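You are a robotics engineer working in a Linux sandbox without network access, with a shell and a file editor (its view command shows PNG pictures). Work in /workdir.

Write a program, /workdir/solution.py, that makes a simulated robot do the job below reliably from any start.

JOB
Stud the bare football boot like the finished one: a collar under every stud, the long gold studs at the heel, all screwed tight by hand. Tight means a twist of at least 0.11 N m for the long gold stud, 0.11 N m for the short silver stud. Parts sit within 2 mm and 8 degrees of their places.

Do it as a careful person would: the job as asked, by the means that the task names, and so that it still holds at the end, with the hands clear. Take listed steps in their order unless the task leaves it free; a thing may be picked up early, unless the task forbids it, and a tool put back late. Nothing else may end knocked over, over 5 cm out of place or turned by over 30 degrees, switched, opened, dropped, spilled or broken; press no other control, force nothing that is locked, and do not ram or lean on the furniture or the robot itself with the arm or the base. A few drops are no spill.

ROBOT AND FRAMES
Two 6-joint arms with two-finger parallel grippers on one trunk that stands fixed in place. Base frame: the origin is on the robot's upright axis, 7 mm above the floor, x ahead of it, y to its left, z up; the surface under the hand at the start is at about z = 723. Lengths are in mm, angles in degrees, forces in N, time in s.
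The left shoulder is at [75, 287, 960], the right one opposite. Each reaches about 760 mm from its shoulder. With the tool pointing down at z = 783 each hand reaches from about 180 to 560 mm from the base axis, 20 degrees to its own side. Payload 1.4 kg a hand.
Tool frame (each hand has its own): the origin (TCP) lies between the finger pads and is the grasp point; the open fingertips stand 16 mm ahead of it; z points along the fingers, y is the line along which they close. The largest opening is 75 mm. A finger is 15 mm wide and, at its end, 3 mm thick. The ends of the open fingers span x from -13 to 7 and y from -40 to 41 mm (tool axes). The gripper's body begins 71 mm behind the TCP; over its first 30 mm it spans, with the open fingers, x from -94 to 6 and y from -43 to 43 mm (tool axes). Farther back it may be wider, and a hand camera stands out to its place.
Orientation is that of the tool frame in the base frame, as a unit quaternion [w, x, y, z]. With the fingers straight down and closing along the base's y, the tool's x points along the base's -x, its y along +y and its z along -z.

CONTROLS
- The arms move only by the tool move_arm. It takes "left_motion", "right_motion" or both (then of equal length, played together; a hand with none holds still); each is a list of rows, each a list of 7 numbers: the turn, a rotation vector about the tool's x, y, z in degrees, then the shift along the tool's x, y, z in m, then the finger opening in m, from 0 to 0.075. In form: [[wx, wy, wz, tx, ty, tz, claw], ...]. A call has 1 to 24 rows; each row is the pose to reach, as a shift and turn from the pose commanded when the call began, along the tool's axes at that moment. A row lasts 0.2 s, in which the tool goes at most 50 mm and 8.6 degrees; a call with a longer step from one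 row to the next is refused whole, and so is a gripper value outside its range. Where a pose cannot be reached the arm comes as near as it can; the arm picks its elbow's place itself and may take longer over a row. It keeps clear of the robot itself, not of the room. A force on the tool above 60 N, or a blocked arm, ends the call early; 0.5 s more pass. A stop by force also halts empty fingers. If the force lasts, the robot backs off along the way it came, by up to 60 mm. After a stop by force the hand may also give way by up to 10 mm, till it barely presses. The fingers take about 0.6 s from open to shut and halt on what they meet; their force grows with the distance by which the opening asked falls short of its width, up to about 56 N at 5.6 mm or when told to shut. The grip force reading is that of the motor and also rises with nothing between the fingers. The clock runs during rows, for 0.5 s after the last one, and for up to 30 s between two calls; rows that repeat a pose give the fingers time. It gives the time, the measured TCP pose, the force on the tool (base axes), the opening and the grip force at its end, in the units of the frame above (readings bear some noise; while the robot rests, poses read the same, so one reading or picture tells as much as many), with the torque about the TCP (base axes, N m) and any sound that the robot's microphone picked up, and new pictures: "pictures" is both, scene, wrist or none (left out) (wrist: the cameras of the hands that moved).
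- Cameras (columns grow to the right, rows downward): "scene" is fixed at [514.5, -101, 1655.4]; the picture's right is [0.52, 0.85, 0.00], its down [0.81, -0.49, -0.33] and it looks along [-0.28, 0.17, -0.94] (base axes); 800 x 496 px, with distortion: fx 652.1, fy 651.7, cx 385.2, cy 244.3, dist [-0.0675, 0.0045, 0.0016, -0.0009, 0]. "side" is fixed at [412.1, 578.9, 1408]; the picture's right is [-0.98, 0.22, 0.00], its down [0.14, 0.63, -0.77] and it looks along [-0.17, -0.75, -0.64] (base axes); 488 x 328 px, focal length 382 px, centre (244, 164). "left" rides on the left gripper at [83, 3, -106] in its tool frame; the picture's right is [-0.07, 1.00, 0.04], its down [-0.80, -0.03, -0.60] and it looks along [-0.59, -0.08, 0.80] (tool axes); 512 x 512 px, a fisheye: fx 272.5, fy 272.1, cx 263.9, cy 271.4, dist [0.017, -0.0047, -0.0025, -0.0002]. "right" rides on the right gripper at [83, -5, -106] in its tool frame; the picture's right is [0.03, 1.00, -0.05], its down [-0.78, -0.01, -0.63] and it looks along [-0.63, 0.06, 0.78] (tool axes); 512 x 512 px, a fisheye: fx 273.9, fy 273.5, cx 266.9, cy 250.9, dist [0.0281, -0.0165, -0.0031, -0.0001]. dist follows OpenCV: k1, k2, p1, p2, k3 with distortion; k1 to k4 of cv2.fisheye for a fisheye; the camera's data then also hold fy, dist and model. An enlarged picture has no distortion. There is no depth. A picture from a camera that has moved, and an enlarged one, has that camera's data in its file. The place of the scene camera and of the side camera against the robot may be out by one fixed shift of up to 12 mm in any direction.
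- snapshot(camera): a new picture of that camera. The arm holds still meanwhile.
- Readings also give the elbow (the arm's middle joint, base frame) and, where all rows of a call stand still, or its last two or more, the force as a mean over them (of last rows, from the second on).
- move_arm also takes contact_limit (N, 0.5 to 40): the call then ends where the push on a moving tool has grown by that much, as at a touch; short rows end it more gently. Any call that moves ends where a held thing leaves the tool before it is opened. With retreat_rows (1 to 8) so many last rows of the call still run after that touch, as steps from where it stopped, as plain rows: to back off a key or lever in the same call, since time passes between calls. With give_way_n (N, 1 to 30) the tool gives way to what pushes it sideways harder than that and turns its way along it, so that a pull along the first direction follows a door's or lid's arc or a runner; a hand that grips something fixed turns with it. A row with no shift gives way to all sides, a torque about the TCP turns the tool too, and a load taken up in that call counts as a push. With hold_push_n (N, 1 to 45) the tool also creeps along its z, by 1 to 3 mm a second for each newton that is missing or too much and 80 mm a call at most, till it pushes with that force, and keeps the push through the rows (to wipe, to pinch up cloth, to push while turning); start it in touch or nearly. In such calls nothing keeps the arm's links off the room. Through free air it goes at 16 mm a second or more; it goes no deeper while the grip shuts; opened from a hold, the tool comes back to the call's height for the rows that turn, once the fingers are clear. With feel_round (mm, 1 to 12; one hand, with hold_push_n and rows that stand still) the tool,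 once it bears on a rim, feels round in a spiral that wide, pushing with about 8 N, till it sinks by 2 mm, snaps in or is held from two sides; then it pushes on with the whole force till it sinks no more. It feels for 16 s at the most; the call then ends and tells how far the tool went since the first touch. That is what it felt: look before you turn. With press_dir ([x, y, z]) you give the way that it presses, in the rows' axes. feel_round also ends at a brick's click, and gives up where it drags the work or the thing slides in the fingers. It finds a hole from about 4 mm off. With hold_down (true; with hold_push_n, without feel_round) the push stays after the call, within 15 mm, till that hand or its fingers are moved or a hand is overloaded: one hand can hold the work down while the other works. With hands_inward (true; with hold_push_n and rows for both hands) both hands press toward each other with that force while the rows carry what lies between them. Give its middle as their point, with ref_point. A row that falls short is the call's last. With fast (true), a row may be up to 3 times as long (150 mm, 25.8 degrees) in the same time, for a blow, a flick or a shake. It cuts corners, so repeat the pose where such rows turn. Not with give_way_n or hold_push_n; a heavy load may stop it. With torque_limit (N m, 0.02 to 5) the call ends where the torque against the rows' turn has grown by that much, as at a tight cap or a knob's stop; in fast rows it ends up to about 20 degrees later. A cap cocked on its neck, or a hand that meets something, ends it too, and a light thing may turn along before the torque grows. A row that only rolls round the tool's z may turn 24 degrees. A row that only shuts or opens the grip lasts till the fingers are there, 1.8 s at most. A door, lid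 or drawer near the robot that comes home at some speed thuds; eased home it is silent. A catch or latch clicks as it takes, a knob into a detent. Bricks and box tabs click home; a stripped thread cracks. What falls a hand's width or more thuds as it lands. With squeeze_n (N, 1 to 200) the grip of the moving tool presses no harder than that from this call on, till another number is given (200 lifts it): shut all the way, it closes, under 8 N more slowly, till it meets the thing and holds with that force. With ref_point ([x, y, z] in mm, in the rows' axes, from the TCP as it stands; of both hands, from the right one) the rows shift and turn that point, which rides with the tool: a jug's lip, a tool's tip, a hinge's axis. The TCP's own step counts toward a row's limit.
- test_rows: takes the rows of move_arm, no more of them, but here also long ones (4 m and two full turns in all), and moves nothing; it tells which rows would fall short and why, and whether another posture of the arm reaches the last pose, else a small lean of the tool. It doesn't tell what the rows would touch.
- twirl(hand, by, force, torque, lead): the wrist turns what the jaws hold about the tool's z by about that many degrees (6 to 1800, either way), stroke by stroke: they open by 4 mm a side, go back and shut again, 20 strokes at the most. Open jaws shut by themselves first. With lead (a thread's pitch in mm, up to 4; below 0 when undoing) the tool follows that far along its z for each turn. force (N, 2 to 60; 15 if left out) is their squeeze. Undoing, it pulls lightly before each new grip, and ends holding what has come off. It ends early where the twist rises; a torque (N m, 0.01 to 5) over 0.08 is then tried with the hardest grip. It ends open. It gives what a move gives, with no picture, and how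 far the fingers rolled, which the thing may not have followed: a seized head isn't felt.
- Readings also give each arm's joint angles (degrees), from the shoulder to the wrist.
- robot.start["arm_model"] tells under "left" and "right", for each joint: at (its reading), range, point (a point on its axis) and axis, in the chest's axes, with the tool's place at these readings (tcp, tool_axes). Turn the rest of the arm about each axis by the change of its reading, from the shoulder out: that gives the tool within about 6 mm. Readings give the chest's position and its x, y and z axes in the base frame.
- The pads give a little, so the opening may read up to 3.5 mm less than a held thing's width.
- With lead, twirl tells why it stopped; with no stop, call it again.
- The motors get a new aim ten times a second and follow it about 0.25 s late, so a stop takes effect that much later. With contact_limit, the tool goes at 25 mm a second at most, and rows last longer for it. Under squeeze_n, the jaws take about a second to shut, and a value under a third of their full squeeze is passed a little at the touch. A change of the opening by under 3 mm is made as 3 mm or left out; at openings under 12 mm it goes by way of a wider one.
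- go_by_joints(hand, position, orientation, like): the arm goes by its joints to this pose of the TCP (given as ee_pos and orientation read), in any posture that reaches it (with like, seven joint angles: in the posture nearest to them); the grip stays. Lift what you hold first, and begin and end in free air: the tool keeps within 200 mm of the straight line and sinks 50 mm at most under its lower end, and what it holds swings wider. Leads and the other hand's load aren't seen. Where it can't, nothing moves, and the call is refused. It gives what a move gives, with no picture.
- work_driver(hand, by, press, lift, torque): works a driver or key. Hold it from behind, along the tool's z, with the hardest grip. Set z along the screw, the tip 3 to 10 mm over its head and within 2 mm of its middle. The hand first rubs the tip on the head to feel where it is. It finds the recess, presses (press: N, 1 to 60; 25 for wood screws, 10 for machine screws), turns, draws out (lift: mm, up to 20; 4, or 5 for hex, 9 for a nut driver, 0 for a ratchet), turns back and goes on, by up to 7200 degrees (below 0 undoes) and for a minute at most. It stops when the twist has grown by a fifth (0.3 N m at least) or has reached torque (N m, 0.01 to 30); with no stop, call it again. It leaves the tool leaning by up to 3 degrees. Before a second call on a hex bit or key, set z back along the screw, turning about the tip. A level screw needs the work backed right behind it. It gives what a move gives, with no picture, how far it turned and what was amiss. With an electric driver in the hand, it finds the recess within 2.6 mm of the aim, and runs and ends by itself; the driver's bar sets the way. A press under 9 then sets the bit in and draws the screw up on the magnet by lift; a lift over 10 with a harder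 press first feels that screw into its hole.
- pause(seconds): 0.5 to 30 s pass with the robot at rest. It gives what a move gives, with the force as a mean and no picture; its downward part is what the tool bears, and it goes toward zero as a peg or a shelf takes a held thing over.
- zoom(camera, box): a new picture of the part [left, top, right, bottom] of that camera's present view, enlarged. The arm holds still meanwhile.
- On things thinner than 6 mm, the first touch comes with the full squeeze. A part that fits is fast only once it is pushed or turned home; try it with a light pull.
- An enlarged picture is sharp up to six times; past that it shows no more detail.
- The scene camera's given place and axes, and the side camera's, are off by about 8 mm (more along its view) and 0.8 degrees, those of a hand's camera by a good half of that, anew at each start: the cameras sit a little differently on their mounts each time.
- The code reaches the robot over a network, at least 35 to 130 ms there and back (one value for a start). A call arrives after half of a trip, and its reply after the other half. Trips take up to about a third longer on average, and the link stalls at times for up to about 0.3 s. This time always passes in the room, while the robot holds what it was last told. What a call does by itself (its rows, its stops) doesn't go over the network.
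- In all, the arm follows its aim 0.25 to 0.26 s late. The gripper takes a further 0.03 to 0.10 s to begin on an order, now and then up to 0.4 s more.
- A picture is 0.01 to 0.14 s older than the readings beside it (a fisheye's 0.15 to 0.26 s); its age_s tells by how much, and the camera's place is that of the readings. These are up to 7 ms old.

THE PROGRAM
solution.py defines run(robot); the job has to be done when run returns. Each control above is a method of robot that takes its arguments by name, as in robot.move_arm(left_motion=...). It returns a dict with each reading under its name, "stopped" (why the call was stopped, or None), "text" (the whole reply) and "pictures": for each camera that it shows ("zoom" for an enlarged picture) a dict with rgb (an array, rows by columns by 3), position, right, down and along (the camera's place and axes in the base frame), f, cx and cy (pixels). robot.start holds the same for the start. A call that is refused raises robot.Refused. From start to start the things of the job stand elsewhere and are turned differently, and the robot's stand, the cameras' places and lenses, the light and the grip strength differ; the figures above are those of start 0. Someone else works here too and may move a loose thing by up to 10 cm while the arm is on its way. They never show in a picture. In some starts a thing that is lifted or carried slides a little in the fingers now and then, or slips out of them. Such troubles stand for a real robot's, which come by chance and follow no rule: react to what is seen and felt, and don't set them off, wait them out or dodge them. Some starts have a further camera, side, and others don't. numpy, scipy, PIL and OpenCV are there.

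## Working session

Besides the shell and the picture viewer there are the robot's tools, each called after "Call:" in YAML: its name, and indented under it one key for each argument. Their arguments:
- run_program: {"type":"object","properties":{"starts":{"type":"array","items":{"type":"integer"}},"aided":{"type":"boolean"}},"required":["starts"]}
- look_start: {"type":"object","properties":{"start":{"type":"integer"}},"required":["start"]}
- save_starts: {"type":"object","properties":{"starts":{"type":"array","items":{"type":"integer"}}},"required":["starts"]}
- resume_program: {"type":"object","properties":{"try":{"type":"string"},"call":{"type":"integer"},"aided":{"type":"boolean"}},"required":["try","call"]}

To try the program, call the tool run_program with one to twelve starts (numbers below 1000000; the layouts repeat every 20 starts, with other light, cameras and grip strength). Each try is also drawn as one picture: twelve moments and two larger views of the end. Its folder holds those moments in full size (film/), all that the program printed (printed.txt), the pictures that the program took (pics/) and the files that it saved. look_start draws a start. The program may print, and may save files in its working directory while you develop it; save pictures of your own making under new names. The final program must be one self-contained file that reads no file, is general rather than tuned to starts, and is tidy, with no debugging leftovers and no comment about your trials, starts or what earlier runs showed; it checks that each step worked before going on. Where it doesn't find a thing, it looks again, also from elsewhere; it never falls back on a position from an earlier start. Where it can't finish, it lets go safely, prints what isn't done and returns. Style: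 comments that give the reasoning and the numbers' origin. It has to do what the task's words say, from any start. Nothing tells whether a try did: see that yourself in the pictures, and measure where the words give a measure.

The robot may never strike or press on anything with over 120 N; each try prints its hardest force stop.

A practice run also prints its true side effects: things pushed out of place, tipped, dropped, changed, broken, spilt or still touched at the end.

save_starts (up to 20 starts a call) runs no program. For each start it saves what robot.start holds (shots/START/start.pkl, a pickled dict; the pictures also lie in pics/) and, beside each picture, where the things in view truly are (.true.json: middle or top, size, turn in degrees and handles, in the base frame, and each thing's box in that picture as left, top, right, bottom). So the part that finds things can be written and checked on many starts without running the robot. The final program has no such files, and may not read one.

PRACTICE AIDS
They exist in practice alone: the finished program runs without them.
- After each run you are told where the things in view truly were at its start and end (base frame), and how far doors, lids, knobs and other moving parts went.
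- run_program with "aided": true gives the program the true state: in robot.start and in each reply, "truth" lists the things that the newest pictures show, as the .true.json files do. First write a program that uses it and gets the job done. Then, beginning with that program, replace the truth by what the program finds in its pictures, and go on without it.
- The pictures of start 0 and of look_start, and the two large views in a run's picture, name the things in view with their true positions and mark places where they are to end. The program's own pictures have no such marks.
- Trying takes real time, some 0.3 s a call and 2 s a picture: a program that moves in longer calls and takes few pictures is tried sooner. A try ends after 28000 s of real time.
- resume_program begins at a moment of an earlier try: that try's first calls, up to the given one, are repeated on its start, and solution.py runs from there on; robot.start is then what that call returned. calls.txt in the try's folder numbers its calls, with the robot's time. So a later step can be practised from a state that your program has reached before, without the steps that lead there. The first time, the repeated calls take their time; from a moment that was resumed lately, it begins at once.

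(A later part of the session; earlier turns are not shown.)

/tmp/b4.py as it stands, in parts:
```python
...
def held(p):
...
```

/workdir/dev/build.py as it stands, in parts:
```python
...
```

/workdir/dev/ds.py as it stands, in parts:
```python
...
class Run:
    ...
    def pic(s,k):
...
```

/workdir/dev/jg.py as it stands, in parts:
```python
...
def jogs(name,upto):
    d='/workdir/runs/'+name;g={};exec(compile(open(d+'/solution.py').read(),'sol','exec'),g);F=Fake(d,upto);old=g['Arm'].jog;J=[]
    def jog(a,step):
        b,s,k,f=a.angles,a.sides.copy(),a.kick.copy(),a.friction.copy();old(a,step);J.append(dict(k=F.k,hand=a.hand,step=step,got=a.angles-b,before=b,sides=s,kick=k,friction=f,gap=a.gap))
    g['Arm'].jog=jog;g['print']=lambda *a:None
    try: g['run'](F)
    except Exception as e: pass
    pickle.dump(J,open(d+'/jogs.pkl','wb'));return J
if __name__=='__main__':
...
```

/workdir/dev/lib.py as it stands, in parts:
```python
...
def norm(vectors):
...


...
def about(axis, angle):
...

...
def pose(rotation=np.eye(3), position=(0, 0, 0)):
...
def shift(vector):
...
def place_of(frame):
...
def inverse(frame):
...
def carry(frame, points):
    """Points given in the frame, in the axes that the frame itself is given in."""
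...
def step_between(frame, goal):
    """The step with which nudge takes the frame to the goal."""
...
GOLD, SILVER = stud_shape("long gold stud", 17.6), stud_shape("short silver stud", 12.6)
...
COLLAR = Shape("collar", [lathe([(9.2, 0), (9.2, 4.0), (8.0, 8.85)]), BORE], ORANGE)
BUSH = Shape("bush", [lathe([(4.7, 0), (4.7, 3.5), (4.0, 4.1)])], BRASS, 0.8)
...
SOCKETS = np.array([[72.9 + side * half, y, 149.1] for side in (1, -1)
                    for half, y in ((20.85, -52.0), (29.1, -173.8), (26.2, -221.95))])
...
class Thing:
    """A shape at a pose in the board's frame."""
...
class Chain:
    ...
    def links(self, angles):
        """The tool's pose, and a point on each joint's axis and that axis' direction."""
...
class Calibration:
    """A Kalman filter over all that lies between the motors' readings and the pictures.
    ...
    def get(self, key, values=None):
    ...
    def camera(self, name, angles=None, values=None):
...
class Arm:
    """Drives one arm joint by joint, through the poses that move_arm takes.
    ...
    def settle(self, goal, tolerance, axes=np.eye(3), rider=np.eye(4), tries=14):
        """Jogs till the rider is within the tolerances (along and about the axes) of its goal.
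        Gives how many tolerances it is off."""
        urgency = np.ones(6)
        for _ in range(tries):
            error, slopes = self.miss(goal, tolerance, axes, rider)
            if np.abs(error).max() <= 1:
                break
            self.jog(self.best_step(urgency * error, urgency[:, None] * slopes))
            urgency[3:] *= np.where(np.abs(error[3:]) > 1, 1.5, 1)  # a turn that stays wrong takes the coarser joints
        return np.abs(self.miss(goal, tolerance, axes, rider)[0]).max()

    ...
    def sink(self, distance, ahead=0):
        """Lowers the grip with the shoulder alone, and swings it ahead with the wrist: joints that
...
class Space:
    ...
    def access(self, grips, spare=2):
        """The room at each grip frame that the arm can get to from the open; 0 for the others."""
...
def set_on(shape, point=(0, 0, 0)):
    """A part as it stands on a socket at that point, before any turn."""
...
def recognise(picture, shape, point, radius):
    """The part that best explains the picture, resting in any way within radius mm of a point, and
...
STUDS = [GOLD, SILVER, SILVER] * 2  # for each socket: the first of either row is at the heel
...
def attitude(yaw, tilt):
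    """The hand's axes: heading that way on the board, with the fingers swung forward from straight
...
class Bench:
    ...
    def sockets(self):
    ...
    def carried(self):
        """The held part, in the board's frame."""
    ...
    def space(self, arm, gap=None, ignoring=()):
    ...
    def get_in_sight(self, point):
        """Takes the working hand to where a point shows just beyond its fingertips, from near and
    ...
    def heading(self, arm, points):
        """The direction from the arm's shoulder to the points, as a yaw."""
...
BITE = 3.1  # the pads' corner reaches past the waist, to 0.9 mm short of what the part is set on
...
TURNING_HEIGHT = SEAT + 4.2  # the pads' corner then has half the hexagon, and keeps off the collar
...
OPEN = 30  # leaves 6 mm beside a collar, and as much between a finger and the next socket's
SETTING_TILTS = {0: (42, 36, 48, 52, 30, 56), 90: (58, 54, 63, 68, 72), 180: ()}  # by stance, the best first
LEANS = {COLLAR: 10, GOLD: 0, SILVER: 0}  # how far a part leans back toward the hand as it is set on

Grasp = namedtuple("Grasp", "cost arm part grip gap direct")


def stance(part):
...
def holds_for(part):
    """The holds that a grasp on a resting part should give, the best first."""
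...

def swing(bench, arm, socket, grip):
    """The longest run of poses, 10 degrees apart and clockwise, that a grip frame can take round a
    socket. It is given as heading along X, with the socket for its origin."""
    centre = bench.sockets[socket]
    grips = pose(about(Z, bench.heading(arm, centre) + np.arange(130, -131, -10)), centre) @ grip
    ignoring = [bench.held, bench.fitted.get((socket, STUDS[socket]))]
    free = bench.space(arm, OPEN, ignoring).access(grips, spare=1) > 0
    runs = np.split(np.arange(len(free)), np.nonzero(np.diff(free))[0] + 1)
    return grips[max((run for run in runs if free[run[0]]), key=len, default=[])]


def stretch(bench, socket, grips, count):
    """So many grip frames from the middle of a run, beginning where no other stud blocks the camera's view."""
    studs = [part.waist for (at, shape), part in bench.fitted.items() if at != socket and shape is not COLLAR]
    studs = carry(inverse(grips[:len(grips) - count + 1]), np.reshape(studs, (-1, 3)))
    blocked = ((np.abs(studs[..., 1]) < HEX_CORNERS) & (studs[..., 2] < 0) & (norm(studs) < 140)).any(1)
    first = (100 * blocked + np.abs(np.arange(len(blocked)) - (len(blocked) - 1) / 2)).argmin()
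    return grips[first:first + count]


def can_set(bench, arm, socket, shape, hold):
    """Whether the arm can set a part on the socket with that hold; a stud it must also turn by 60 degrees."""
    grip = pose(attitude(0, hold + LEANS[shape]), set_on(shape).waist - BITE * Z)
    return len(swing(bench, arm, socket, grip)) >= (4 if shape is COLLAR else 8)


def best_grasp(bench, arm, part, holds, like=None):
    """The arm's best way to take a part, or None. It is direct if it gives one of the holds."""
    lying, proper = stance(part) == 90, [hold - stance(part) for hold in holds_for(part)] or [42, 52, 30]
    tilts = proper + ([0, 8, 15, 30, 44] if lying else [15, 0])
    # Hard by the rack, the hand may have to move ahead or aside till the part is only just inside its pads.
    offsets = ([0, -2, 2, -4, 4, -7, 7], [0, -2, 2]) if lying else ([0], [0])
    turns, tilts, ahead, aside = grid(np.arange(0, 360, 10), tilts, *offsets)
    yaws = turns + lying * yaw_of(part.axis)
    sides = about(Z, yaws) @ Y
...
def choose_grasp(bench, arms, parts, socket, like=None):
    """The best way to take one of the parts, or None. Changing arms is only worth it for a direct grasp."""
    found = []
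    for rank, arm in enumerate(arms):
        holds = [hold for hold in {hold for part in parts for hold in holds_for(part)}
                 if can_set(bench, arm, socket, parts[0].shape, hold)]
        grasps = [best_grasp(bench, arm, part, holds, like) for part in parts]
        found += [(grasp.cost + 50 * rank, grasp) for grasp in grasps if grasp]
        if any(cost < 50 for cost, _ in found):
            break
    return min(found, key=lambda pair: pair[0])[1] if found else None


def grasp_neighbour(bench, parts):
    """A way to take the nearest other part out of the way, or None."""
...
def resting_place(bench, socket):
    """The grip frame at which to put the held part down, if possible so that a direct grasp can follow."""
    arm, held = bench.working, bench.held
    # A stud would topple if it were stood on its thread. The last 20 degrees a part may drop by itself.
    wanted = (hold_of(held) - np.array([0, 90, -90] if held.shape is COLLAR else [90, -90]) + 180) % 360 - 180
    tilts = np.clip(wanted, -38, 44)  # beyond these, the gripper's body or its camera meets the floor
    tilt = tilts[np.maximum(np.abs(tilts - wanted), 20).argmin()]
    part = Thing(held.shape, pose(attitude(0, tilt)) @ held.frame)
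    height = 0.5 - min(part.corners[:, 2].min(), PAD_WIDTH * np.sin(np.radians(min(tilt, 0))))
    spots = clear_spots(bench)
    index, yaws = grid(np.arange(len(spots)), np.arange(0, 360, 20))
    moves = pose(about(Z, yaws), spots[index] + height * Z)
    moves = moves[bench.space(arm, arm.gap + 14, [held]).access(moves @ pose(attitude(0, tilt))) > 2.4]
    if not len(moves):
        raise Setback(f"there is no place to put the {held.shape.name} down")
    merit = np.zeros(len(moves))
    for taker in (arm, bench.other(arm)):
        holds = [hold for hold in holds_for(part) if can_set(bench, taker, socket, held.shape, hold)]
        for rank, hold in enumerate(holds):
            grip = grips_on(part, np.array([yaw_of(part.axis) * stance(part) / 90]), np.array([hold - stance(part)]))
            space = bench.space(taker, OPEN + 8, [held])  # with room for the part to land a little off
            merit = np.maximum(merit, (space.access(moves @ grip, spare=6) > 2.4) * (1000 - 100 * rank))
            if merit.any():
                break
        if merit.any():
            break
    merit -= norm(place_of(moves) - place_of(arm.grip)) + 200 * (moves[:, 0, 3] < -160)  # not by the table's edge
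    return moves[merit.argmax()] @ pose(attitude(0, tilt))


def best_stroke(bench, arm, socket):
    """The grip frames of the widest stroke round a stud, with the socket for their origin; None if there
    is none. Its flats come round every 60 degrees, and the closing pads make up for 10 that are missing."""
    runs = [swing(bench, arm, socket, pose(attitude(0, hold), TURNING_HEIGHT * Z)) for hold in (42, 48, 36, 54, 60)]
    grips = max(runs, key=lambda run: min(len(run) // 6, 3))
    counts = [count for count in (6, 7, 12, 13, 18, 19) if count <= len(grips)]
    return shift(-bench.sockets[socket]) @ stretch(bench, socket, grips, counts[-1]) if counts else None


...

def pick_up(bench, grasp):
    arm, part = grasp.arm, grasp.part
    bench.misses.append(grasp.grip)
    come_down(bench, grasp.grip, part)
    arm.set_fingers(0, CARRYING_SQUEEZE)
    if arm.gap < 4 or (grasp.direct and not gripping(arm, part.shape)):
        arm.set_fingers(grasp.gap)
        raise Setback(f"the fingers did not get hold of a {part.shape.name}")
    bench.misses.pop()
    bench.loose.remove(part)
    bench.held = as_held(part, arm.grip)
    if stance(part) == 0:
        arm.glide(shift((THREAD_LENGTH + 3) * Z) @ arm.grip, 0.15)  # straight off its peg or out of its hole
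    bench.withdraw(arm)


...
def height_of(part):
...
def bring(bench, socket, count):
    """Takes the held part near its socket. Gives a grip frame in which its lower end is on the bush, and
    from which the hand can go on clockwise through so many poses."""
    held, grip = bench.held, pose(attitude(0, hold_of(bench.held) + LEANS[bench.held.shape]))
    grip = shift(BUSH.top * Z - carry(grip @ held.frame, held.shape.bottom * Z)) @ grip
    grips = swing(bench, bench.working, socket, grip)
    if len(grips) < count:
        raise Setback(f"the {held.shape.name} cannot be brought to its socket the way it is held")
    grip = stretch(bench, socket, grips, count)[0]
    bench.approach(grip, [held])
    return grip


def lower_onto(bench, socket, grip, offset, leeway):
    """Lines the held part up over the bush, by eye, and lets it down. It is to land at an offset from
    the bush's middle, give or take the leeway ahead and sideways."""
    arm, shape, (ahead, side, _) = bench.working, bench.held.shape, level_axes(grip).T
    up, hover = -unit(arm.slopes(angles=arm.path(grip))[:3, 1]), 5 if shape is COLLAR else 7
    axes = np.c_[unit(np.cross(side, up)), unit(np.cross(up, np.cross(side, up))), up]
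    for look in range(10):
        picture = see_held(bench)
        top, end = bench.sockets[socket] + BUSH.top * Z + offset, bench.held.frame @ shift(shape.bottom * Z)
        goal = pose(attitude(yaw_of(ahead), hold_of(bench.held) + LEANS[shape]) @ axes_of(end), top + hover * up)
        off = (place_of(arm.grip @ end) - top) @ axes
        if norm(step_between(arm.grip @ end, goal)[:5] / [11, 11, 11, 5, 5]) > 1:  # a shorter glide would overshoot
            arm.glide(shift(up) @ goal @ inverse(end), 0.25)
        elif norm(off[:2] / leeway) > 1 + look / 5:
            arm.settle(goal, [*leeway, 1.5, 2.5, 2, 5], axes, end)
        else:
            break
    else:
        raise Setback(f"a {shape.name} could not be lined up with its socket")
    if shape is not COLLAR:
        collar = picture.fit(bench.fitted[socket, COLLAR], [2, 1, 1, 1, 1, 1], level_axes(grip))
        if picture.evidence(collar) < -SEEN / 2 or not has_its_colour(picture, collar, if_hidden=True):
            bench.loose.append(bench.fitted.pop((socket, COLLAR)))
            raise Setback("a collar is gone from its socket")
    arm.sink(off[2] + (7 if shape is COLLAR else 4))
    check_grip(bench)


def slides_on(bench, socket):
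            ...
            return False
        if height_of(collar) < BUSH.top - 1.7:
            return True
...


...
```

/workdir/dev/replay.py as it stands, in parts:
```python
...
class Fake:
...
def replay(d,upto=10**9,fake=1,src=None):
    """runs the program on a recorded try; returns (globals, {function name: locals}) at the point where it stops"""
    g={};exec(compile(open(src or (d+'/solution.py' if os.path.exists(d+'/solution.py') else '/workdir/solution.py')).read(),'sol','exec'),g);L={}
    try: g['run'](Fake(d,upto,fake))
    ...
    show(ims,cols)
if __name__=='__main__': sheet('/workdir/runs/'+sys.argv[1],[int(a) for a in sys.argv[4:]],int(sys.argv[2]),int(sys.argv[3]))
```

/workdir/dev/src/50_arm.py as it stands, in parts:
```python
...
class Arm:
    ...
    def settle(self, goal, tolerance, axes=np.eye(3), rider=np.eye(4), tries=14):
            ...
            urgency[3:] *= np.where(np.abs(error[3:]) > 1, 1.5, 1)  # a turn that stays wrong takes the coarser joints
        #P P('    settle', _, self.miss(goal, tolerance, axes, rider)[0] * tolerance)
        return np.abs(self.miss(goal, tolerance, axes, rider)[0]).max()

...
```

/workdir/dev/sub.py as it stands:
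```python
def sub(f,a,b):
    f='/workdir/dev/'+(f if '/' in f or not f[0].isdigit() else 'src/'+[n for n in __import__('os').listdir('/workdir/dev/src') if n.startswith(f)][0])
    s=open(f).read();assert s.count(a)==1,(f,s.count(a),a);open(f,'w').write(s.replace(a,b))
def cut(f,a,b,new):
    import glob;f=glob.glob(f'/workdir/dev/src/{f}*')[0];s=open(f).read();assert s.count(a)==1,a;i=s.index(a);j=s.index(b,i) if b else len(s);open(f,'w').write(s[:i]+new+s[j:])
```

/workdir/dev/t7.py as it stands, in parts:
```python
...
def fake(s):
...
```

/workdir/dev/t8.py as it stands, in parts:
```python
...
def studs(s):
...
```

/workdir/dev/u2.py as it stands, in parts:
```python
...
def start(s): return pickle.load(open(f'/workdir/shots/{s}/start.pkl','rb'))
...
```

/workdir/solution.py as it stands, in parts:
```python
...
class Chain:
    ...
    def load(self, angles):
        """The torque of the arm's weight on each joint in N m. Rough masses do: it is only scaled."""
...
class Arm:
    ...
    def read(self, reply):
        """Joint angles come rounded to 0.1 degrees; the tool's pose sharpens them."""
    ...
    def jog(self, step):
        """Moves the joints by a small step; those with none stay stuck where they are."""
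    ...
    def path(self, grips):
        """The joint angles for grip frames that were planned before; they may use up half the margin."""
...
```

```bash
cd /workdir && dev/tr 024_start54 1615 1716 'view|off' | grep -E 'held|look|settle' | cut -c1-100 | awk 'NR<=9 || NR>16'; cut -c1-150 runs/024_start54/printed.txt; timeout 100 dev/py dev/replay.py 024_start54 4 400 1621 1622 1638 1656 1680 1700 1712 1713
```

```text
[1618] look 4 missing 0 [-.95 -1.05 -.32] boot [-1.37 3.91 .11]
[1619] held [31.35 27.67 18.4] [1.71 -.01 -1.2 -.1 -.56] gap 12.53
[1621] look 4 missing 0 [1.94 2.02 .58] boot [-1.79 2.49 .25]
[1622] held [32.05 26.82 26.95] [.23 -.02 -. .03 .03] gap 12.53
[1636] settle 13 [3.39 -.78 6.1 -.73 -2.78 -.04]
[1637] look 4 missing 0 [.65 .03 -.71] boot [-2.43 2.68 .15]
[1638] held [26.6 22.19 21.76] [.37 .01 -.43 -4.2 -2.25] gap 10.88
[1640] look 4 missing 0 [.29 -.01 -.06] boot [-2.72 2.83 .05]
[1641] held [26.4 22.44 22.44] [-.01 -.01 -. -.1 -.21] gap 10.88
[1653] held [26.05 22.57 22.14] [.23 -.03 -.01 .08 -.22] gap 10.88
[1655] look 3 missing 0 [.73 -1.05 1.24] boot [-4.17 2.31 -.62]
[1656] held [30.6 26.14 26.14] [-.21 .07 . .55 -2.27] gap 10.88
[1677] look 6 missing 0 [.66 -1.5 .58] boot [-15.15 .46 -7.11]
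[1678] held [41.75 36.34 35.49] [1.35 -.15 -.11 -.56 -.85] gap 10.88
[1680] look 3 missing 0 [.14 .76 .98] boot [-14.79 .08 -6.99]
[1681] held [34. 30.6 28.05] [-.24 .02 -. .01 .03] gap 10.88
[1695] settle 13 [-.76 .75 -1.83 1.91 -.57 -1.73]
[1696] look 3 missing 0 [.09 -.59 .71] boot [-15.77 -.41 -7.18]
[1697] held [34.15 28.73 28.73] [-.25 .04 .31 .26 -.53] gap 10.88
[1711] settle 13 [-1.21 1.34 -13.64 .94 -.2 .1]
[1712] look 1 missing 0 [-1.06 1.05 -3.12] boot [-15.97 -.84 -7.54]
[1713] held [37. 14.2 31.75] [.64 -.21 .97 .08 -1.53] gap 11.29
far heel: long gold stud on its collar, twisted with 0.29 N m
near heel: long gold stud on its collar, twisted with 0.27 N m
far middle: short silver stud on its collar, twisted with 0.27 N m
far toe: short silver stud on its collar, twisted with 0.28 N m
near middle: short silver stud on its collar, twisted with 0.28 N m
near toe: the left arm cannot reach that far
near toe: the left arm cannot reach that far
near toe: the left arm did not get to its aim: stopped in row 1 (left hand): the held thing left the tool; the commanded pose is now the measured one
near toe: the fingers did not get down to their place
near toe: short silver stud on its collar, twisted with 0.27 N m
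All six studs are on their collars and tight.
```

View /tmp/m.png

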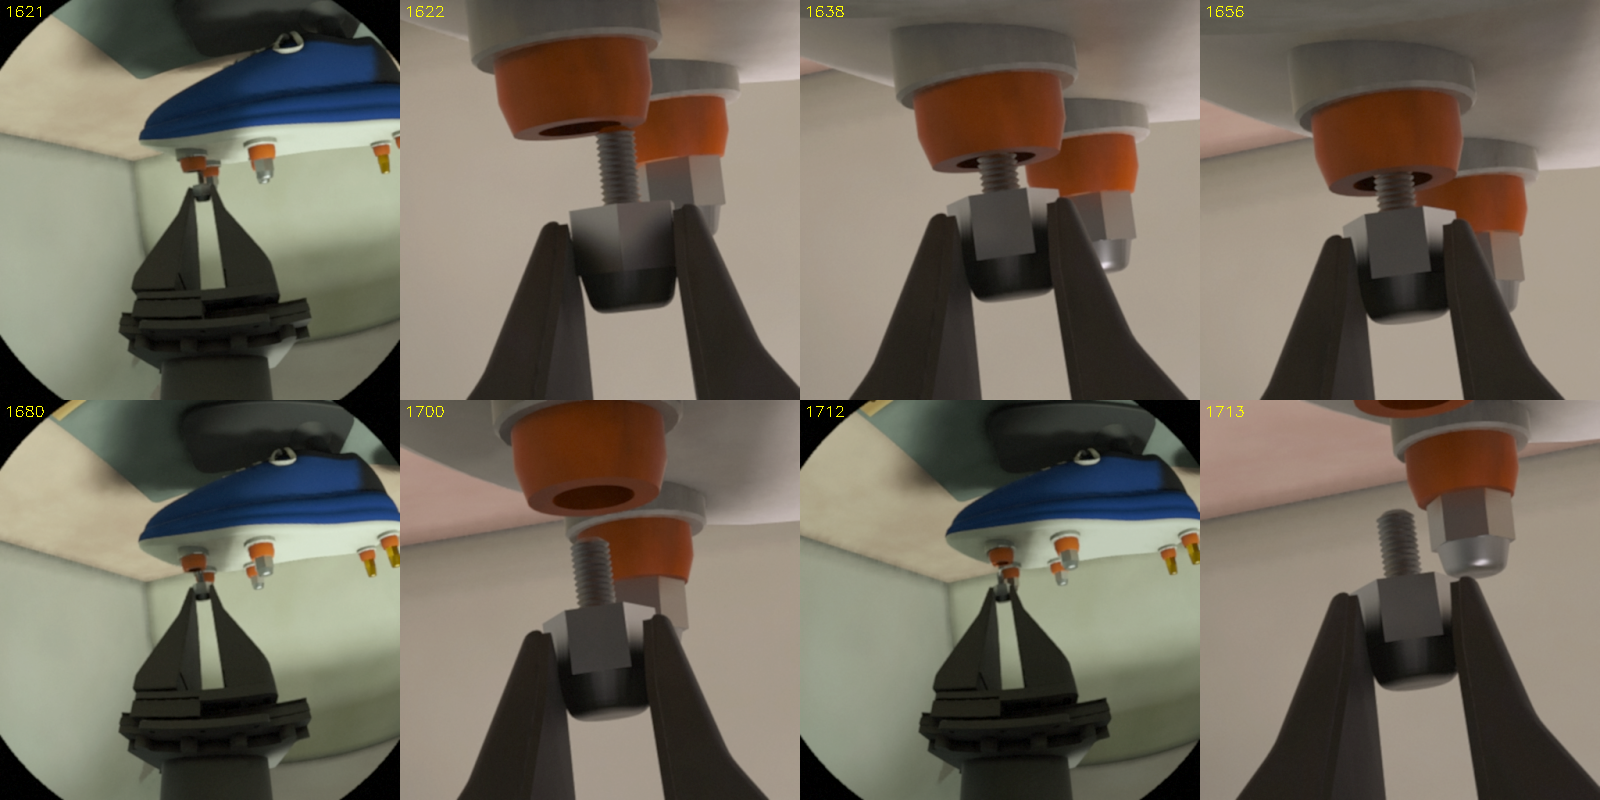

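```bash
cd /workdir && cat > dev/jogs.py <<'E'
# dev/py dev/jogs.py RUN -> jogs.pkl: every jog and follow of a run
from replay import *
from multiprocessing import Pool
def one(n):
    d='/workdir/runs/'+n
    if os.path.exists(d+'/jogs.pkl'): return
    g={};exec(compile(open(d+'/solution.py').read(),'sol','exec'),g);F=Fake(d);A=g['Arm'];jog=A.jog;J=[];g['print']=lambda *a:None
    def hook(s,step):
        b,k,f=s.angles,s.kick.copy(),s.friction.copy();jog(s,step);J.append((F.k,s.hand,b,step,s.angles-b,k,f))
    A.jog=hook
    try: g['run'](F)
    except Exception as e: print(repr(e)[:60])
    pickle.dump(J,open(d+'/jogs.pkl','wb'))
if __name__=='__main__': Pool(2).map(one,sys.argv[1:],1)
E
timeout 560 dev/py dev/jogs.py 024_start54 024_start41; cat > /tmp/a.py <<'E'
from u2 import *
J=pickle.load(open('/workdir/runs/024_start54/jogs.pkl','rb'))
for k,h,b,s,m,kick,f in J:
    if 1622<k<1637 or 1700<k<1712: print(k,s,m,np.where(s>0,kick[1],kick[0])*(s!=0))
    if k in (1623,1701): print(b,f)
E
dev/py /tmp/a.py | sed -E 's/ +/ /g; s/\[ /[/g; s/ \]/]/g; s/([ [-])0\./\1./g'
```

```text
1623 [. -.22 -.13 . -1.25 .] [. . -.87 .06 -1.13 .] [. .93 1.36 . 1.03 .]
[60.03 59.89 41.48 34.23 127.57 32.98] [[.52 .66 .65 .49 1. 1.1]
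 [.4 .58 .28 .38 1.12 1.08]]
1624 [. . .27 .35 . .52] [. . .77 .3 -.2 .5] [. . 1.28 .98 . .79]
1625 [. -.12 -.24 -.23 . -.82] [. -.1 -1.47 -.06 . -.87] [. 1.11 1.14 .36 . 1.66]
1626 [. .3 .51 .37 . .] [. .22 1.5 .17 -.12 .08] [. 1.13 1.07 1.04 . .]
1627 [. -.21 -.34 -.34 . -.56] [. .01 . . -.09 -.46] [. 1.13 .92 .54 . 1.61]
1628 [. -.21 -.36 -.38 . -.56] [. . . . -.19 -.52] [. 1.35 1.2 .9 . 1.7]
1629 [. -.21 -.35 -.38 .22 .] [. . . . .01 .] [. 1.56 1.48 1.26 1.25 .]
1630 [. -.21 -.35 -.38 .21 .] [. . . . . .] [. 1.77 1.76 1.62 1.55 .]
1631 [. -.21 -.35 -.38 .21 .] [. . -.18 .49 -.22 .17] [. 1.99 2.04 1.98 1.84 .]
1632 [. .41 -1.55 . . -2.08] [. 1.48 -3.2 2.29 -.09 -1.65] [. 1.19 2.16 . . 1.73]
1633 [. .26 -1.24 . .22 .] [. 1.16 -2.41 1.8 .11 -.01] [. 1.19 2.16 . 2.2 .]
1634 [. .21 -1.28 . . -.32] [. .63 -1.38 1. -. -.09] [. .97 1.94 . . 1.73]
1635 [. .16 -1.22 . . .] [. .51 -1.09 .8 -. -.] [. .75 1.73 . . .]
1636 [. -.08 -.67 . .98 3.84] [. . -.22 .68 .31 3.87] [. 2.2 1.58 . 2.2 .81]
1701 [. .95 .66 .09 . -.18] [. 1.39 .67 .86 . -.41] [. .15 1.61 .64 . 1.45]
[60.82 62.71 28.22 49.43 121.43 32.92] [[.54 .85 .32 .74 .97 1.07]
 [.39 .42 .58 .16 1.09 .75]]
1702 [. . -1.07 . . .48] [. . -.66 .2 -.01 .46] [. . .71 . . 1.21]
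1703 [. . -.29 -.32 . .] [. .26 .14 .18 .02 .] [. . .88 1.08 . .]
1704 [. . -1.1 . . .17] [. .02 -1.37 .17 . .12] [. . 1.16 . . 1.16]
1705 [. .19 . . .37 1.29] [. .09 -.27 .06 .82 .87] [. -.07 . . 2.2 1.18]
1706 [. . .47 .16 . 2.64] [. .15 -.69 1.78 .01 2.62] [. . 1.57 .34 . 1.2]
1707 [. 1.04 -1.34 . . .2] [. 1.15 -2.93 .1 . .21] [. -.04 .94 . . 1.2]
1708 [. . 1.39 . . .] [. . 2.36 .21 -.01 .] [. . 1.57 . . .]
1709 [. . -1.19 . . .] [. -.15 -.05 -.86 -.03 -.06] [. . .73 . . .]
1710 [. -.29 . . . -.34] [. -.02 -1.52 .96 . -.22] [. 1.73 . . . 1.26]
1711 [. .44 . . . .] [. .35 -2.18 .82 -. -.01] [. -.2 . . . .]
```

```bash
cd /workdir && (nohup dev/py dev/jogs.py 024_start40 024_start42 024_start43 024_start44 024_start45 024_start52 > /tmp/jogs.log 2>&1 &) ; cat > /tmp/a.py <<'E'
from u2 import *
st=start(0);c=Calibration(st).chains['left'];print(c.low,c.high)
for e in (10,14,18,22,28,34,40): 
    _,P,_=c.links(np.array([0,60.,e,40,90,0]));print(e,round(norm(P[3]-P[1]),1),end='; ')
print()
for n in sorted(glob.glob('/workdir/runs/*/jogs.pkl')):
    J=pickle.load(open(n,'rb'));E=np.array([j[2][2] for j in J]);D=np.array([j[4]-(j[3]/max(1,np.abs(j[3]).max()/.9) if np.abs(j[3]).max()<=1.8 else j[3]) for j in J]);K=np.array([j[5] for j in J])
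    print(n[14:25],'kick pct 10/50/90/99',*[np.percentile(K[:,s,j],[10,50,90,99]).round(1) for j in (1,2,3) for s in (0,1)])
    for a,b in ((0,32),(32,40),(40,50),(50,70),(70,100),(100,180)):
        m=(E>=a)&(E<b)
        if m.any(): print('  ',a,b,m.sum(),np.sqrt((D[m]**2).mean(0)))
E
dev/py /tmp/a.py
```

```text
[-148.  -88.    2.  -88.    2. -118.] [173. 118. 175.  88. 178. 118.]
10 515.9; 14 516.2; 18 515.8; 22 514.8; 28 512.2; 34 508.1; 40 502.7; Traceback (most recent call last):
  File "/tmp/a.py", line 7, in <module>
    J=pickle.load(open(n,'rb'));E=np.array([j[2][2] for j in J]);D=np.array([j[4]-(j[3]/max(1,np.abs(j[3]).max()/.9) if np.abs(j[3]).max()<=1.8 else j[3]) for j in J]);K=np.array([j[5] for j in J])
                                            ~^^^
KeyError: 2
```

```bash
cd /workdir && sed -i 's#runs/\*/jogs#runs/024*/jogs#' /tmp/a.py && sleep 420; dev/py /tmp/a.py | tail -n +3 | sed -E 's/ +/ /g; s/\[ /[/g; s/ \]/]/g; s/([ [-])0\./\1./g'
```

```text
024_start40 kick pct 10/50/90/99 [.9 1.3 1.5 2.2] [.7 .9 1.1 1.4] [.6 .7 1.3 1.3] [-.1 .1 .4 .5] [.3 .8 1.3 2.2] [.6 1.2 1.6 1.7]
 50 70 61 [. .16 .15 .09 .1 .1]
 70 100 52 [.02 .11 .12 .11 .07 .09]
 100 180 154 [.06 .15 .12 .26 .09 .13]
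024_start41 kick pct 10/50/90/99 [1. 1.2 1.4 1.6] [.7 1. 1.3 1.4] [.4 .7 .8 1.] [.4 .7 1.6 1.8] [.7 1. 1.6 1.9] [.5 .7 1.3 2.2]
 50 70 30 [. .15 .43 .16 .11 .12]
 70 100 71 [.03 .1 .15 .16 .09 .11]
 100 180 159 [.06 .14 .1 .24 .08 .14]
024_start42 kick pct 10/50/90/99 [.9 1.1 1.3 1.6] [.5 .7 1. 1.1] [.7 1. 1.3 1.5] [.3 .4 .6 .6] [.6 .9 1.2 1.6] [.6 .8 1.2 1.4]
 50 70 15 [. .12 .17 .1 .08 .12]
 70 100 56 [.02 .11 .17 .11 .08 .11]
 100 180 192 [.04 .1 .07 .18 .09 .12]
024_start43 kick pct 10/50/90/99 [.9 1.2 1.3 1.4] [.7 1. 2.1 2.2] [.6 .7 1.2 1.3] [.2 .6 .9 1.1] [.6 1.2 1.9 2.2] [.5 .8 1. 1.4]
 50 70 27 [. .14 .11 .16 .12 .1]
 70 100 76 [.01 .27 .1 .13 .13 .1]
 100 180 133 [.04 .1 .11 .18 .14 .14]
024_start54 kick pct 10/50/90/99 [.2 1.1 1.8 2.2] [.4 1. 1.4 2.] [.3 .8 2.1 2.2] [-.2 .6 1.3 1.6] [-.2 .6 1.4 2.2] [-.2 .3 .8 1.2]
 0 32 131 [.01 .28 .83 .37 .08 .11]
 32 40 108 [.01 .47 .7 .43 .08 .1]
 40 50 53 [.01 .19 .45 .39 .11 .11]
 50 70 21 [.02 .08 .14 .18 .07 .09]
 70 100 72 [.01 .06 .08 .12 .09 .08]
 100 180 114 [.03 .18 .14 .2 .07 .09]
```

```bash
cd /workdir && head -c 1500 dev/t8.py; echo; ls dev
```

```text
from t7 import *
import lib
def studs(s):
    B,sc=board(s);Bi=inverse(nudge(pose(),B));out=[]
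    for t in truth(s):
        if not t['name'].endswith('stud'): continue
        sh=GOLD if 'gold' in t['name'] else SILVER;R=about(Z,t['yaw']-90-B[5])@about(Y,t['tilt']);c=carry(Bi,t['centre'])/sc
        p=Thing(sh,pose(R,c-R@sh.middle))
        if t['tilt']==90: p.frame[2,3]=6.05+(0 if c[2]>2 else TABLE_Z)
        out.append((p,t['centre']))
    return out
def one(s):
    b=fake(s);S=studs(s);b.loose+=[p for p,_ in S];o=''
    for p,c in S+[(p,carry(b.calibration.on_base(pose()),p.waist)) for p in STOCK]:
        g=[best_grasp(b,b.arms[h],p,holds_for(p)) for h in('right','left')]
        if not any(x and x.cost<125 for x in g): o+='%2d %s %s base %s axis %.0f lean %.0f  %s\n'%(s,p.shape.name[:6],p.waist.round(),np.round(c[:2]),yaw_of(p.axis),np.degrees(np.arccos(p.axis[2])),[x and (round(x.cost),int(x.gap),round((yaw_of(level_axes(x.grip)[:,0])-yaw_of(p.axis))%360),round(np.degrees(np.arcsin(-x.grip[2,0])))) for x in g])
    return o+('' if len(S)==6 else f'{s}: {len(S)} studs\n')
if __name__=='__main__':
    if len(sys.argv)>1: lib.TRUNK[0]=box((-300,float(sys.argv[1])),(-460,460),(0,float(sys.argv[2])))
    print(''.join(Pool(2).map(one,range(20))))

ba.py
base0.py
build.py
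cal.py
dn.py
ds.py
e1.py
e2.py
e3.py
e4.py
e5.py
e6.py
e7.py
e8.py
fr.py
g.py
jg.py
jogs.py
kin.py
lg.py
lib.py
lk.py
marks.py
mkds.py
mont.py
ms.py
py
rec.py
replay.py
resume.py
se.py
sk.py
src
st.py
state.py
stop.py
sub.py
t1.py
t2.py
t3.py
t4.py
t5.py
t6.py
t7.py
t8.py
t9.py
tr
tt.py
u2.py
util.py
vis0.py
x1.py
x1p.py
```

```bash
cd /workdir; python3 dev/build.py lib; cat > dev/t10.py <<'E'
from t7 import *
import lib
old=Arm.solve
def one(s):
    b=fake(s);o='%2d'%s
    for k in range(6): b.fitted[k,COLLAR]=Thing(COLLAR,shift(SOCKETS[k]))
    for lim in (30,44,52):
        def solve(a,g,spare=0):
            q=old(a,g,spare);return np.where(q[...,2:3]>lim+spare,q,np.nan)
        Arm.solve=solve;o+=' |'
        for h in ('right','left'):
            a=b.arms[h];o+=' '
            for k in range(6):
                o+=str(1*any(can_set(b,a,k,COLLAR,t-10) for t in SETTING_TILTS[0])+2*any(can_set(b,a,k,GOLD,t) for t in SETTING_TILTS[0])+4*any(can_set(b,a,k,GOLD,t) for t in SETTING_TILTS[90]))
    return o
if __name__=='__main__': print('\n'.join(Pool(2).map(one,range(20))))
E
timeout 550 dev/py dev/t10.py
```

```text
 0 | 777777 731773 | 777777 711773 | 777777 711771
 1 | 777777 771771 | 777777 771771 | 777777 711771
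 2 | 777777 710770 | 777777 710710 | 777777 710710
 3 | 777777 500700 | 777777 100700 | 777777 100500
 4 | 777777 100700 | 777777 100500 | 777777 000500
 5 | 777777 000500 | 777777 000400 | 777777 000000
 6 | 577777 500740 | 555777 500700 | 455577 100700
 7 | 777777 710771 | 777777 700750 | 777777 500710
 8 | 777777 731771 | 777777 710771 | 777777 710771
 9 | 777777 100100 | 777777 100100 | 777777 100100
10 | 777777 700771 | 777777 500750 | 777777 500750
11 | 777777 777777 | 777777 775777 | 177777 771777
12 | 057577 771777 | 057577 751777 | 055577 751777
13 | 777777 500750 | 577777 500740 | 577777 500700
14 | 777777 751771 | 777777 711771 | 777777 710771
15 | 777777 751777 | 777777 711777 | 777777 710775
16 | 777777 777777 | 777777 771777 | 577777 771777
17 | 777777 773777 | 777777 771777 | 777777 771777
18 | 777777 700750 | 777777 500750 | 777777 500740
19 | 577777 700770 | 577777 700750 | 555777 500750
```

```bash
cd /workdir && cat > /tmp/e.py <<'E'
from sub import *
cut('80','def swing(','def stretch(','''def swing(bench, arm, socket, grip, count):
    """A run of at least so many poses, 10 degrees apart and clockwise, that a grip frame can take round a
    socket, and the bend that the elbow keeps in it. The frame is given as heading along X, with the socket
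    for its origin."""
    centre = bench.sockets[socket]
    grips = pose(about(Z, bench.heading(arm, centre) + np.arange(130, -131, -10)), centre) @ grip
    ignoring = [bench.held, bench.fitted.get((socket, STUDS[socket]))]
    elbows = np.where(bench.space(arm, OPEN, ignoring).access(grips, spare=1), arm.solve(grips)[:, 2], 0)
    for bend in BENDS:
        for run in sorted(np.split(np.arange(len(grips)), np.nonzero(np.diff(elbows > bend))[0] + 1), key=len)[::-1]:
            if elbows[run[0]] > bend and len(run) >= count:
                return Swing(bend, grips[run])
    return Swing(0, grips[:0])


''')
cut('80','def can_set(','def best_grasp(','''def ease(bench, arm, socket, shape, hold):
    """The elbow's bend as the arm sets a part on the socket with that hold, and turns a stud by 60
    degrees; 0 if it cannot."""
    grip = pose(attitude(0, hold + LEANS[shape]), set_on(shape).waist - BITE * Z)
    return swing(bench, arm, socket, grip, 4 if shape is COLLAR else 8).bend


def good_holds(bench, arm, socket, parts):
    """The holds on these parts with which the arm sets one as easily as either arm could, once it was put down."""
    shape = parts[0].shape
    usual = max(ease(bench, either, socket, shape, tilt - LEANS[shape]) for either in bench.arms.values()
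                for tilt in SETTING_TILTS[0 if shape is COLLAR else 90][:3])
    holds = dict.fromkeys(hold for part in parts for hold in holds_for(part))
    return [hold for hold in holds if ease(bench, arm, socket, shape, hold) >= max(usual, BENDS[-1])]


''')
sub('80','''        holds = [hold for hold in {hold for part in parts for hold in holds_for(part)}
                 if can_set(bench, arm, socket, parts[0].shape, hold)]
''','''        holds = good_holds(bench, arm, socket, parts)
''')
sub('80','''[hold for hold in holds_for(part) if can_set(bench, taker, socket, held.shape, hold)]''','''good_holds(bench, taker, socket, [part])''')
sub('80','''    runs = [swing(bench, arm, socket, pose(attitude(0, hold), TURNING_HEIGHT * Z)) for hold in (42, 48, 36, 54, 60)]
    grips = max(runs, key=lambda run: min(len(run) // 6, 3))
''','''    runs = [swing(bench, arm, socket, pose(attitude(0, hold), TURNING_HEIGHT * Z), 6) for hold in (42, 48, 36, 54, 60)]
    grips = max(runs, key=lambda run: (run.bend, min(len(run.grips) // 6, 3))).grips
''')
sub('80','''
Grasp = namedtuple("Grasp", "cost arm part grip gap direct")
''','''BENDS = (50, 42, 30)  # of the elbow, the best first: it is straight at 14 degrees, and small steps stray near there

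Grasp = namedtuple("Grasp", "cost arm part grip gap direct")
Swing = namedtuple("Swing", "bend grips")
''')
sub('90','grips = swing(bench, bench.working, socket, grip)','grips = swing(bench, bench.working, socket, grip, count).grips')
sub('95','can_set(bench','ease(bench')
sub('50','''        urgency = np.ones(6)
''','''        urgency, kick = np.ones(6), self.kick.copy()
''')
sub('50','''        #P P('    settle',''','''        self.kick = np.minimum(self.kick, kick + 0.15)  # a joint may only have stuck because the hand was in touch
        #P P('    settle',''')
sub('90','''        if norm(step_between(arm.grip @ end, goal)[:5] / [11''','''        if off[2] < hover - 3.5:  # it might catch on the bush or in the collar
            arm.sink(off[2] - hover - 2)
        elif norm(step_between(arm.grip @ end, goal)[:5] / [11''')
sub('90','''[*leeway, 1.5, 2.5, 2, 5], axes, end)''','''[*leeway, 1.5, 2.5, 2, 5], axes, end, tries=7)''')
sub('90','for look in range(10):','for look in range(12):')
sub('90','''                    pick_up(bench, grasp)
''','''                    pick_up(bench, grasp)
        elif bench.held and norm(bench.carried.waist - part.waist) < 12:
            arm.sink(-12)  # straight up, or it would drag the boot along
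''')
E
dev/py /tmp/e.py && python3 dev/build.py lib; grep -n can_set dev/src/*; dev/tr 024_start41 150 260 'view|held|settle' | cut -c1-110 | head -50
```

```text
[150] off [-.23 -.94 5.71]
[153] look 6 missing 0 [-.11 .38 -.11] boot [.03 1.11 -.07]
[154] off [-.19 .34 5.54]
[155] down [-1.61 .14 -1.83]
[155] slid [-1.62 .11 -1.82] 3.33
[158] look 5 missing 0 [.34 .2 .81] boot [.18 1.16 -.11]
[159] fitted collar .45 [.71 -.09 .39] [-10.64 4.71] free [-1.44 -.1 1.48]
[159] trouble a collar did not stay on its socket
[163] look 6 missing -2 [.93 -.57 .38] boot [.27 1.25 -.05]
[166] look 6 missing -2 [.24 .07 .07] boot [.27 1.31 -.06]
[169] look 6 missing -2 [.58 .09 .51] boot [.33 1.49 -.04]
[173] closed 15.58 20.90 [.39 -.57 .44 -.07 .32 -.3]
[174] SETBACK a collar did not stay on its socket
[174] STEP 1 collar time 227.90
[197] found scene long gold stud [-168.16 -16.04 -2.63] [.86 -.5 -.02] 54.00
[197] found scene short silver stud [-52.5 -356.8 -2.64] [.99 -.16 -.01] 39.80
[197] found scene short silver stud [-49.12 -49.56 6.08] [-.77 -.64 .] 39.15
[197] found scene short silver stud [-36.87 -185.73 6.07] [.65 -.76 -.] 35.35
[197] found scene short silver stud [-120.61 -161.26 6.06] [-.93 -.36 .01] 34.80
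[197] found scene long gold stud [-39.39 -266.38 6.11] [-.79 -.61 -.01] 32.35
[197] bring 1 collar hold 31.67 run 16 corner [-.54 . 5.37]
[199] look 6 missing 0 [-.94 1.58 -.5] boot [-.36 .21 -.12]
[200] off [-10.62 -1.66 29.07]
[202] look 5 missing 1 [1.34 -2.52 .68] boot [-.47 .55 .09]
[203] off [.59 -3.01 6.88]
[206] look 5 missing 1 [.15 .08 -.03] boot [-.48 .6 .12]
[207] off [.09 .09 4.68]
[208] down [-1.24 -.12 -1.73]
[208] slid [-1.23 -.21 -1.72] 1.15
[211] look 6 missing 1 [.18 .1 .63] boot [-.41 .68 .1]
[212] fitted collar 62.65 [-.11 .01 -.87] [.77 .29] free [-.18 .01 -.81]
[212] STEP 2 collar time 275.90
[212] grasp right collar [-51.35 14.3 10.] cost .15 gap 33 yaw 50.00 tilt 32.00 True
[216] look 4 missing 0 [-.35 -.07 .17] boot [-.41 .65 .12]
[217] examine collar 63.10 [-.22 -.26 -.18] [. . 1.] [.01 . 1.]
[219] look 4 missing -2 [1.66 -.95 .12] boot [-.62 .47 .24]
[223] look 4 missing -2 [-1.12 1.33 .32] boot [-.74 .14 .28]
[232] closed 16.70 21.80 [-.41 -.29 .14 -.3 -.34 .58]
[233] bring 2 collar hold 31.98 run 17 corner [-1.14 . 4.96]
[235] look 5 missing 0 [.33 -.76 .41] boot [-.7 .33 .2]
[236] off [-4.79 -3.68 33.41]
[238] look 5 missing 0 [-.3 .95 .39] boot [.06 -.93 .35]
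[239] off [-.11 3.22 7.08]
[246] look 5 missing 0 [.05 -.04 .1] boot [.09 -1.05 -.04]
[247] off [-.01 .11 5.17]
[248] down [-1.24 -.14 -1.22]
[248] slid [-1.24 -.16 -1.21] 4.50
[249] slid [.66 .32 -3.8] 1.90
[252] look 5 missing 0 [.27 . .5] boot [.16 -.92 -.04]
[253] fitted collar 28.90 [-.07 .08 -.41] [.75 .19] free [-.13 .08 -.39]
```

```bash
cd /workdir && cat > dev/boot.py <<'E'
import sys,re,glob,numpy as np
for d in sorted(glob.glob(f'/workdir/runs/{sys.argv[1]}*')):
    b=np.zeros(3);o=d.split('/')[-1]+':';last=b
    for l in open(d+'/trace.txt'):
        m=re.search(r'boot \[(.*)\]',l)
        if m and 'look' in l: b=np.array(m[1].split(),float)
        if 'STEP' in l and np.abs(b-last).max()>2.5: o+=' %s%s'%(l.split()[0],b.round().astype(int).tolist());last=b
    print(o,'end',b.round(1))
E
python3 dev/boot.py 024 | grep -v start52
```

```text
024_start40: [1153][-3, 4, 0] end [-5.9  2.3 -5.4]
024_start41: [874][-5, 0, 2] [1063][-5, 3, 3] end [-9.6  3.6  0.3]
024_start42: [801][-3, 1, 0] end [-0.7  1.6  0.7]
024_start43: [708][-1, 3, -1] end [-2.8  2.3 -1.3]
024_start44: [749][-2, 3, 0] end [-2.5  3.6 -0.1]
024_start45: [166][1, -3, 0] [200][0, 0, 0] [1542][-2, 2, -1] end [-3.3 -0.2 -1.3]
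024_start54: [471][0, 3, -1] [1656][-4, 2, -1] [1713][-16, -1, -8] end [-16.5   1.4  -9. ]
```

```bash
cd /workdir && cat > /tmp/e.py <<'E'
from sub import *
sub('90','if height_of(collar) < BUSH.top - 1.7:','if height_of(collar) < BUSH.top - (1.7 if push else 2.5):  # by leaning alone it gets 1 to 2 mm down')
E
dev/py /tmp/e.py && python3 dev/build.py lib && python3 dev/build.py dev; cat > /tmp/a.py <<'E'
from ds import *
for n,k in (('024_start44',753),('024_start45',1115)):
    R=Run(n);p=R.pic(k);part=min(p.loose,key=lambda t:norm(t.waist-p.v['point']))
    s,e=recognise(p,part.shape,part.waist,8);print(n,e,s.waist-part.waist)
from t8 import *
for s in (6,12,5):
    b=fake(s);b.working=b.arms['right'];b.loose+=[p for p,_ in studs(s)];t=time.time()
    for sh in (COLLAR,GOLD):
        parts=[p for p in b.loose if p.shape is sh]
        print(s,sh.name,[good_holds(b,a,0,parts) for a in b.arms.values()]);g=choose_grasp(b,list(b.arms.values()),parts,0);print('  ',g and (g.cost,g.arm.hand,g.direct))
    print([None if (x:=best_stroke(b,a,0)) is None else len(x) for a in b.arms.values()],(g:=grasp_neighbour(b,parts)) and g.part.waist,time.time()-t)
    b.travel=lambda a,q:print('   sight',carry(inverse(b.calibration.camera(a.hand,q)),pt).round(),(place_of(b.calibration.camera(a.hand,q))-pt).round())
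    for p in b.loose[5:9]: pt=p.waist;b.get_in_sight(pt) or print('none',pt)
E
timeout 500 dev/py /tmp/a.py
```

```text
024_start44 28.45 [-1.36 -0.12 -0.13]
024_start45 43.85 [-0.09  0.65  0.03]
6 collar [[38, 42, 46], [42, 46]]
   (np.float64(6.019391529442851), 'left', np.True_)
6 long gold stud [[68, 72], [63, 68, 72]]
   (np.float64(117.85032926165128), 'left', np.False_)
[6, 7] [ -52.13 -309.39    6.05] 5.668548822402954
   sight [  2. -82. 196.] [-123.  -93.  146.]
   sight [ -7. -61. 169.] [-123.   10.  131.]
   sight [ 39. -71. 123.] [-50.  78. 115.]
   sight [ -6. -93. 173.] [ -8.  16. 195.]
12 collar [[32, 26, 38, 42, 46], []]
   (np.float64(0.032969184602922044), 'left', np.True_)
12 long gold stud [[58, 54, 63, 68, 72], []]
   (np.float64(13.206326713079863), 'left', np.True_)
[7, None] None 3.4946672916412354
   sight [ 21. -50. 253.] [-163. -158.  125.]
   sight [-29. -52. 188.] [ 20. -25. 195.]
   sight [ 10. -67. 167.] [-58. -28. 169.]
   sight [ -4. -90. 121.] [-18. -40. 144.]
5 collar [[], [32, 26, 38, 42, 20, 46]]
   (np.float64(0.06808735457302646), 'right', np.True_)
5 long gold stud [[], [58, 54, 63, 68, 72]]
   (np.float64(102.5463631931136), 'left', np.False_)
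[None, 13] [ -58.22 -299.66    6.05] 7.370795249938965
   sight [ -7. -86. 196.] [ -70. -105.  173.]
   sight [ -2. -74. 186.] [ 19. -31. 197.]
   sight [-27. -67. 192.] [-59. -51. 190.]
   sight [-24. -76. 209.] [ -41. -104.  194.]
```

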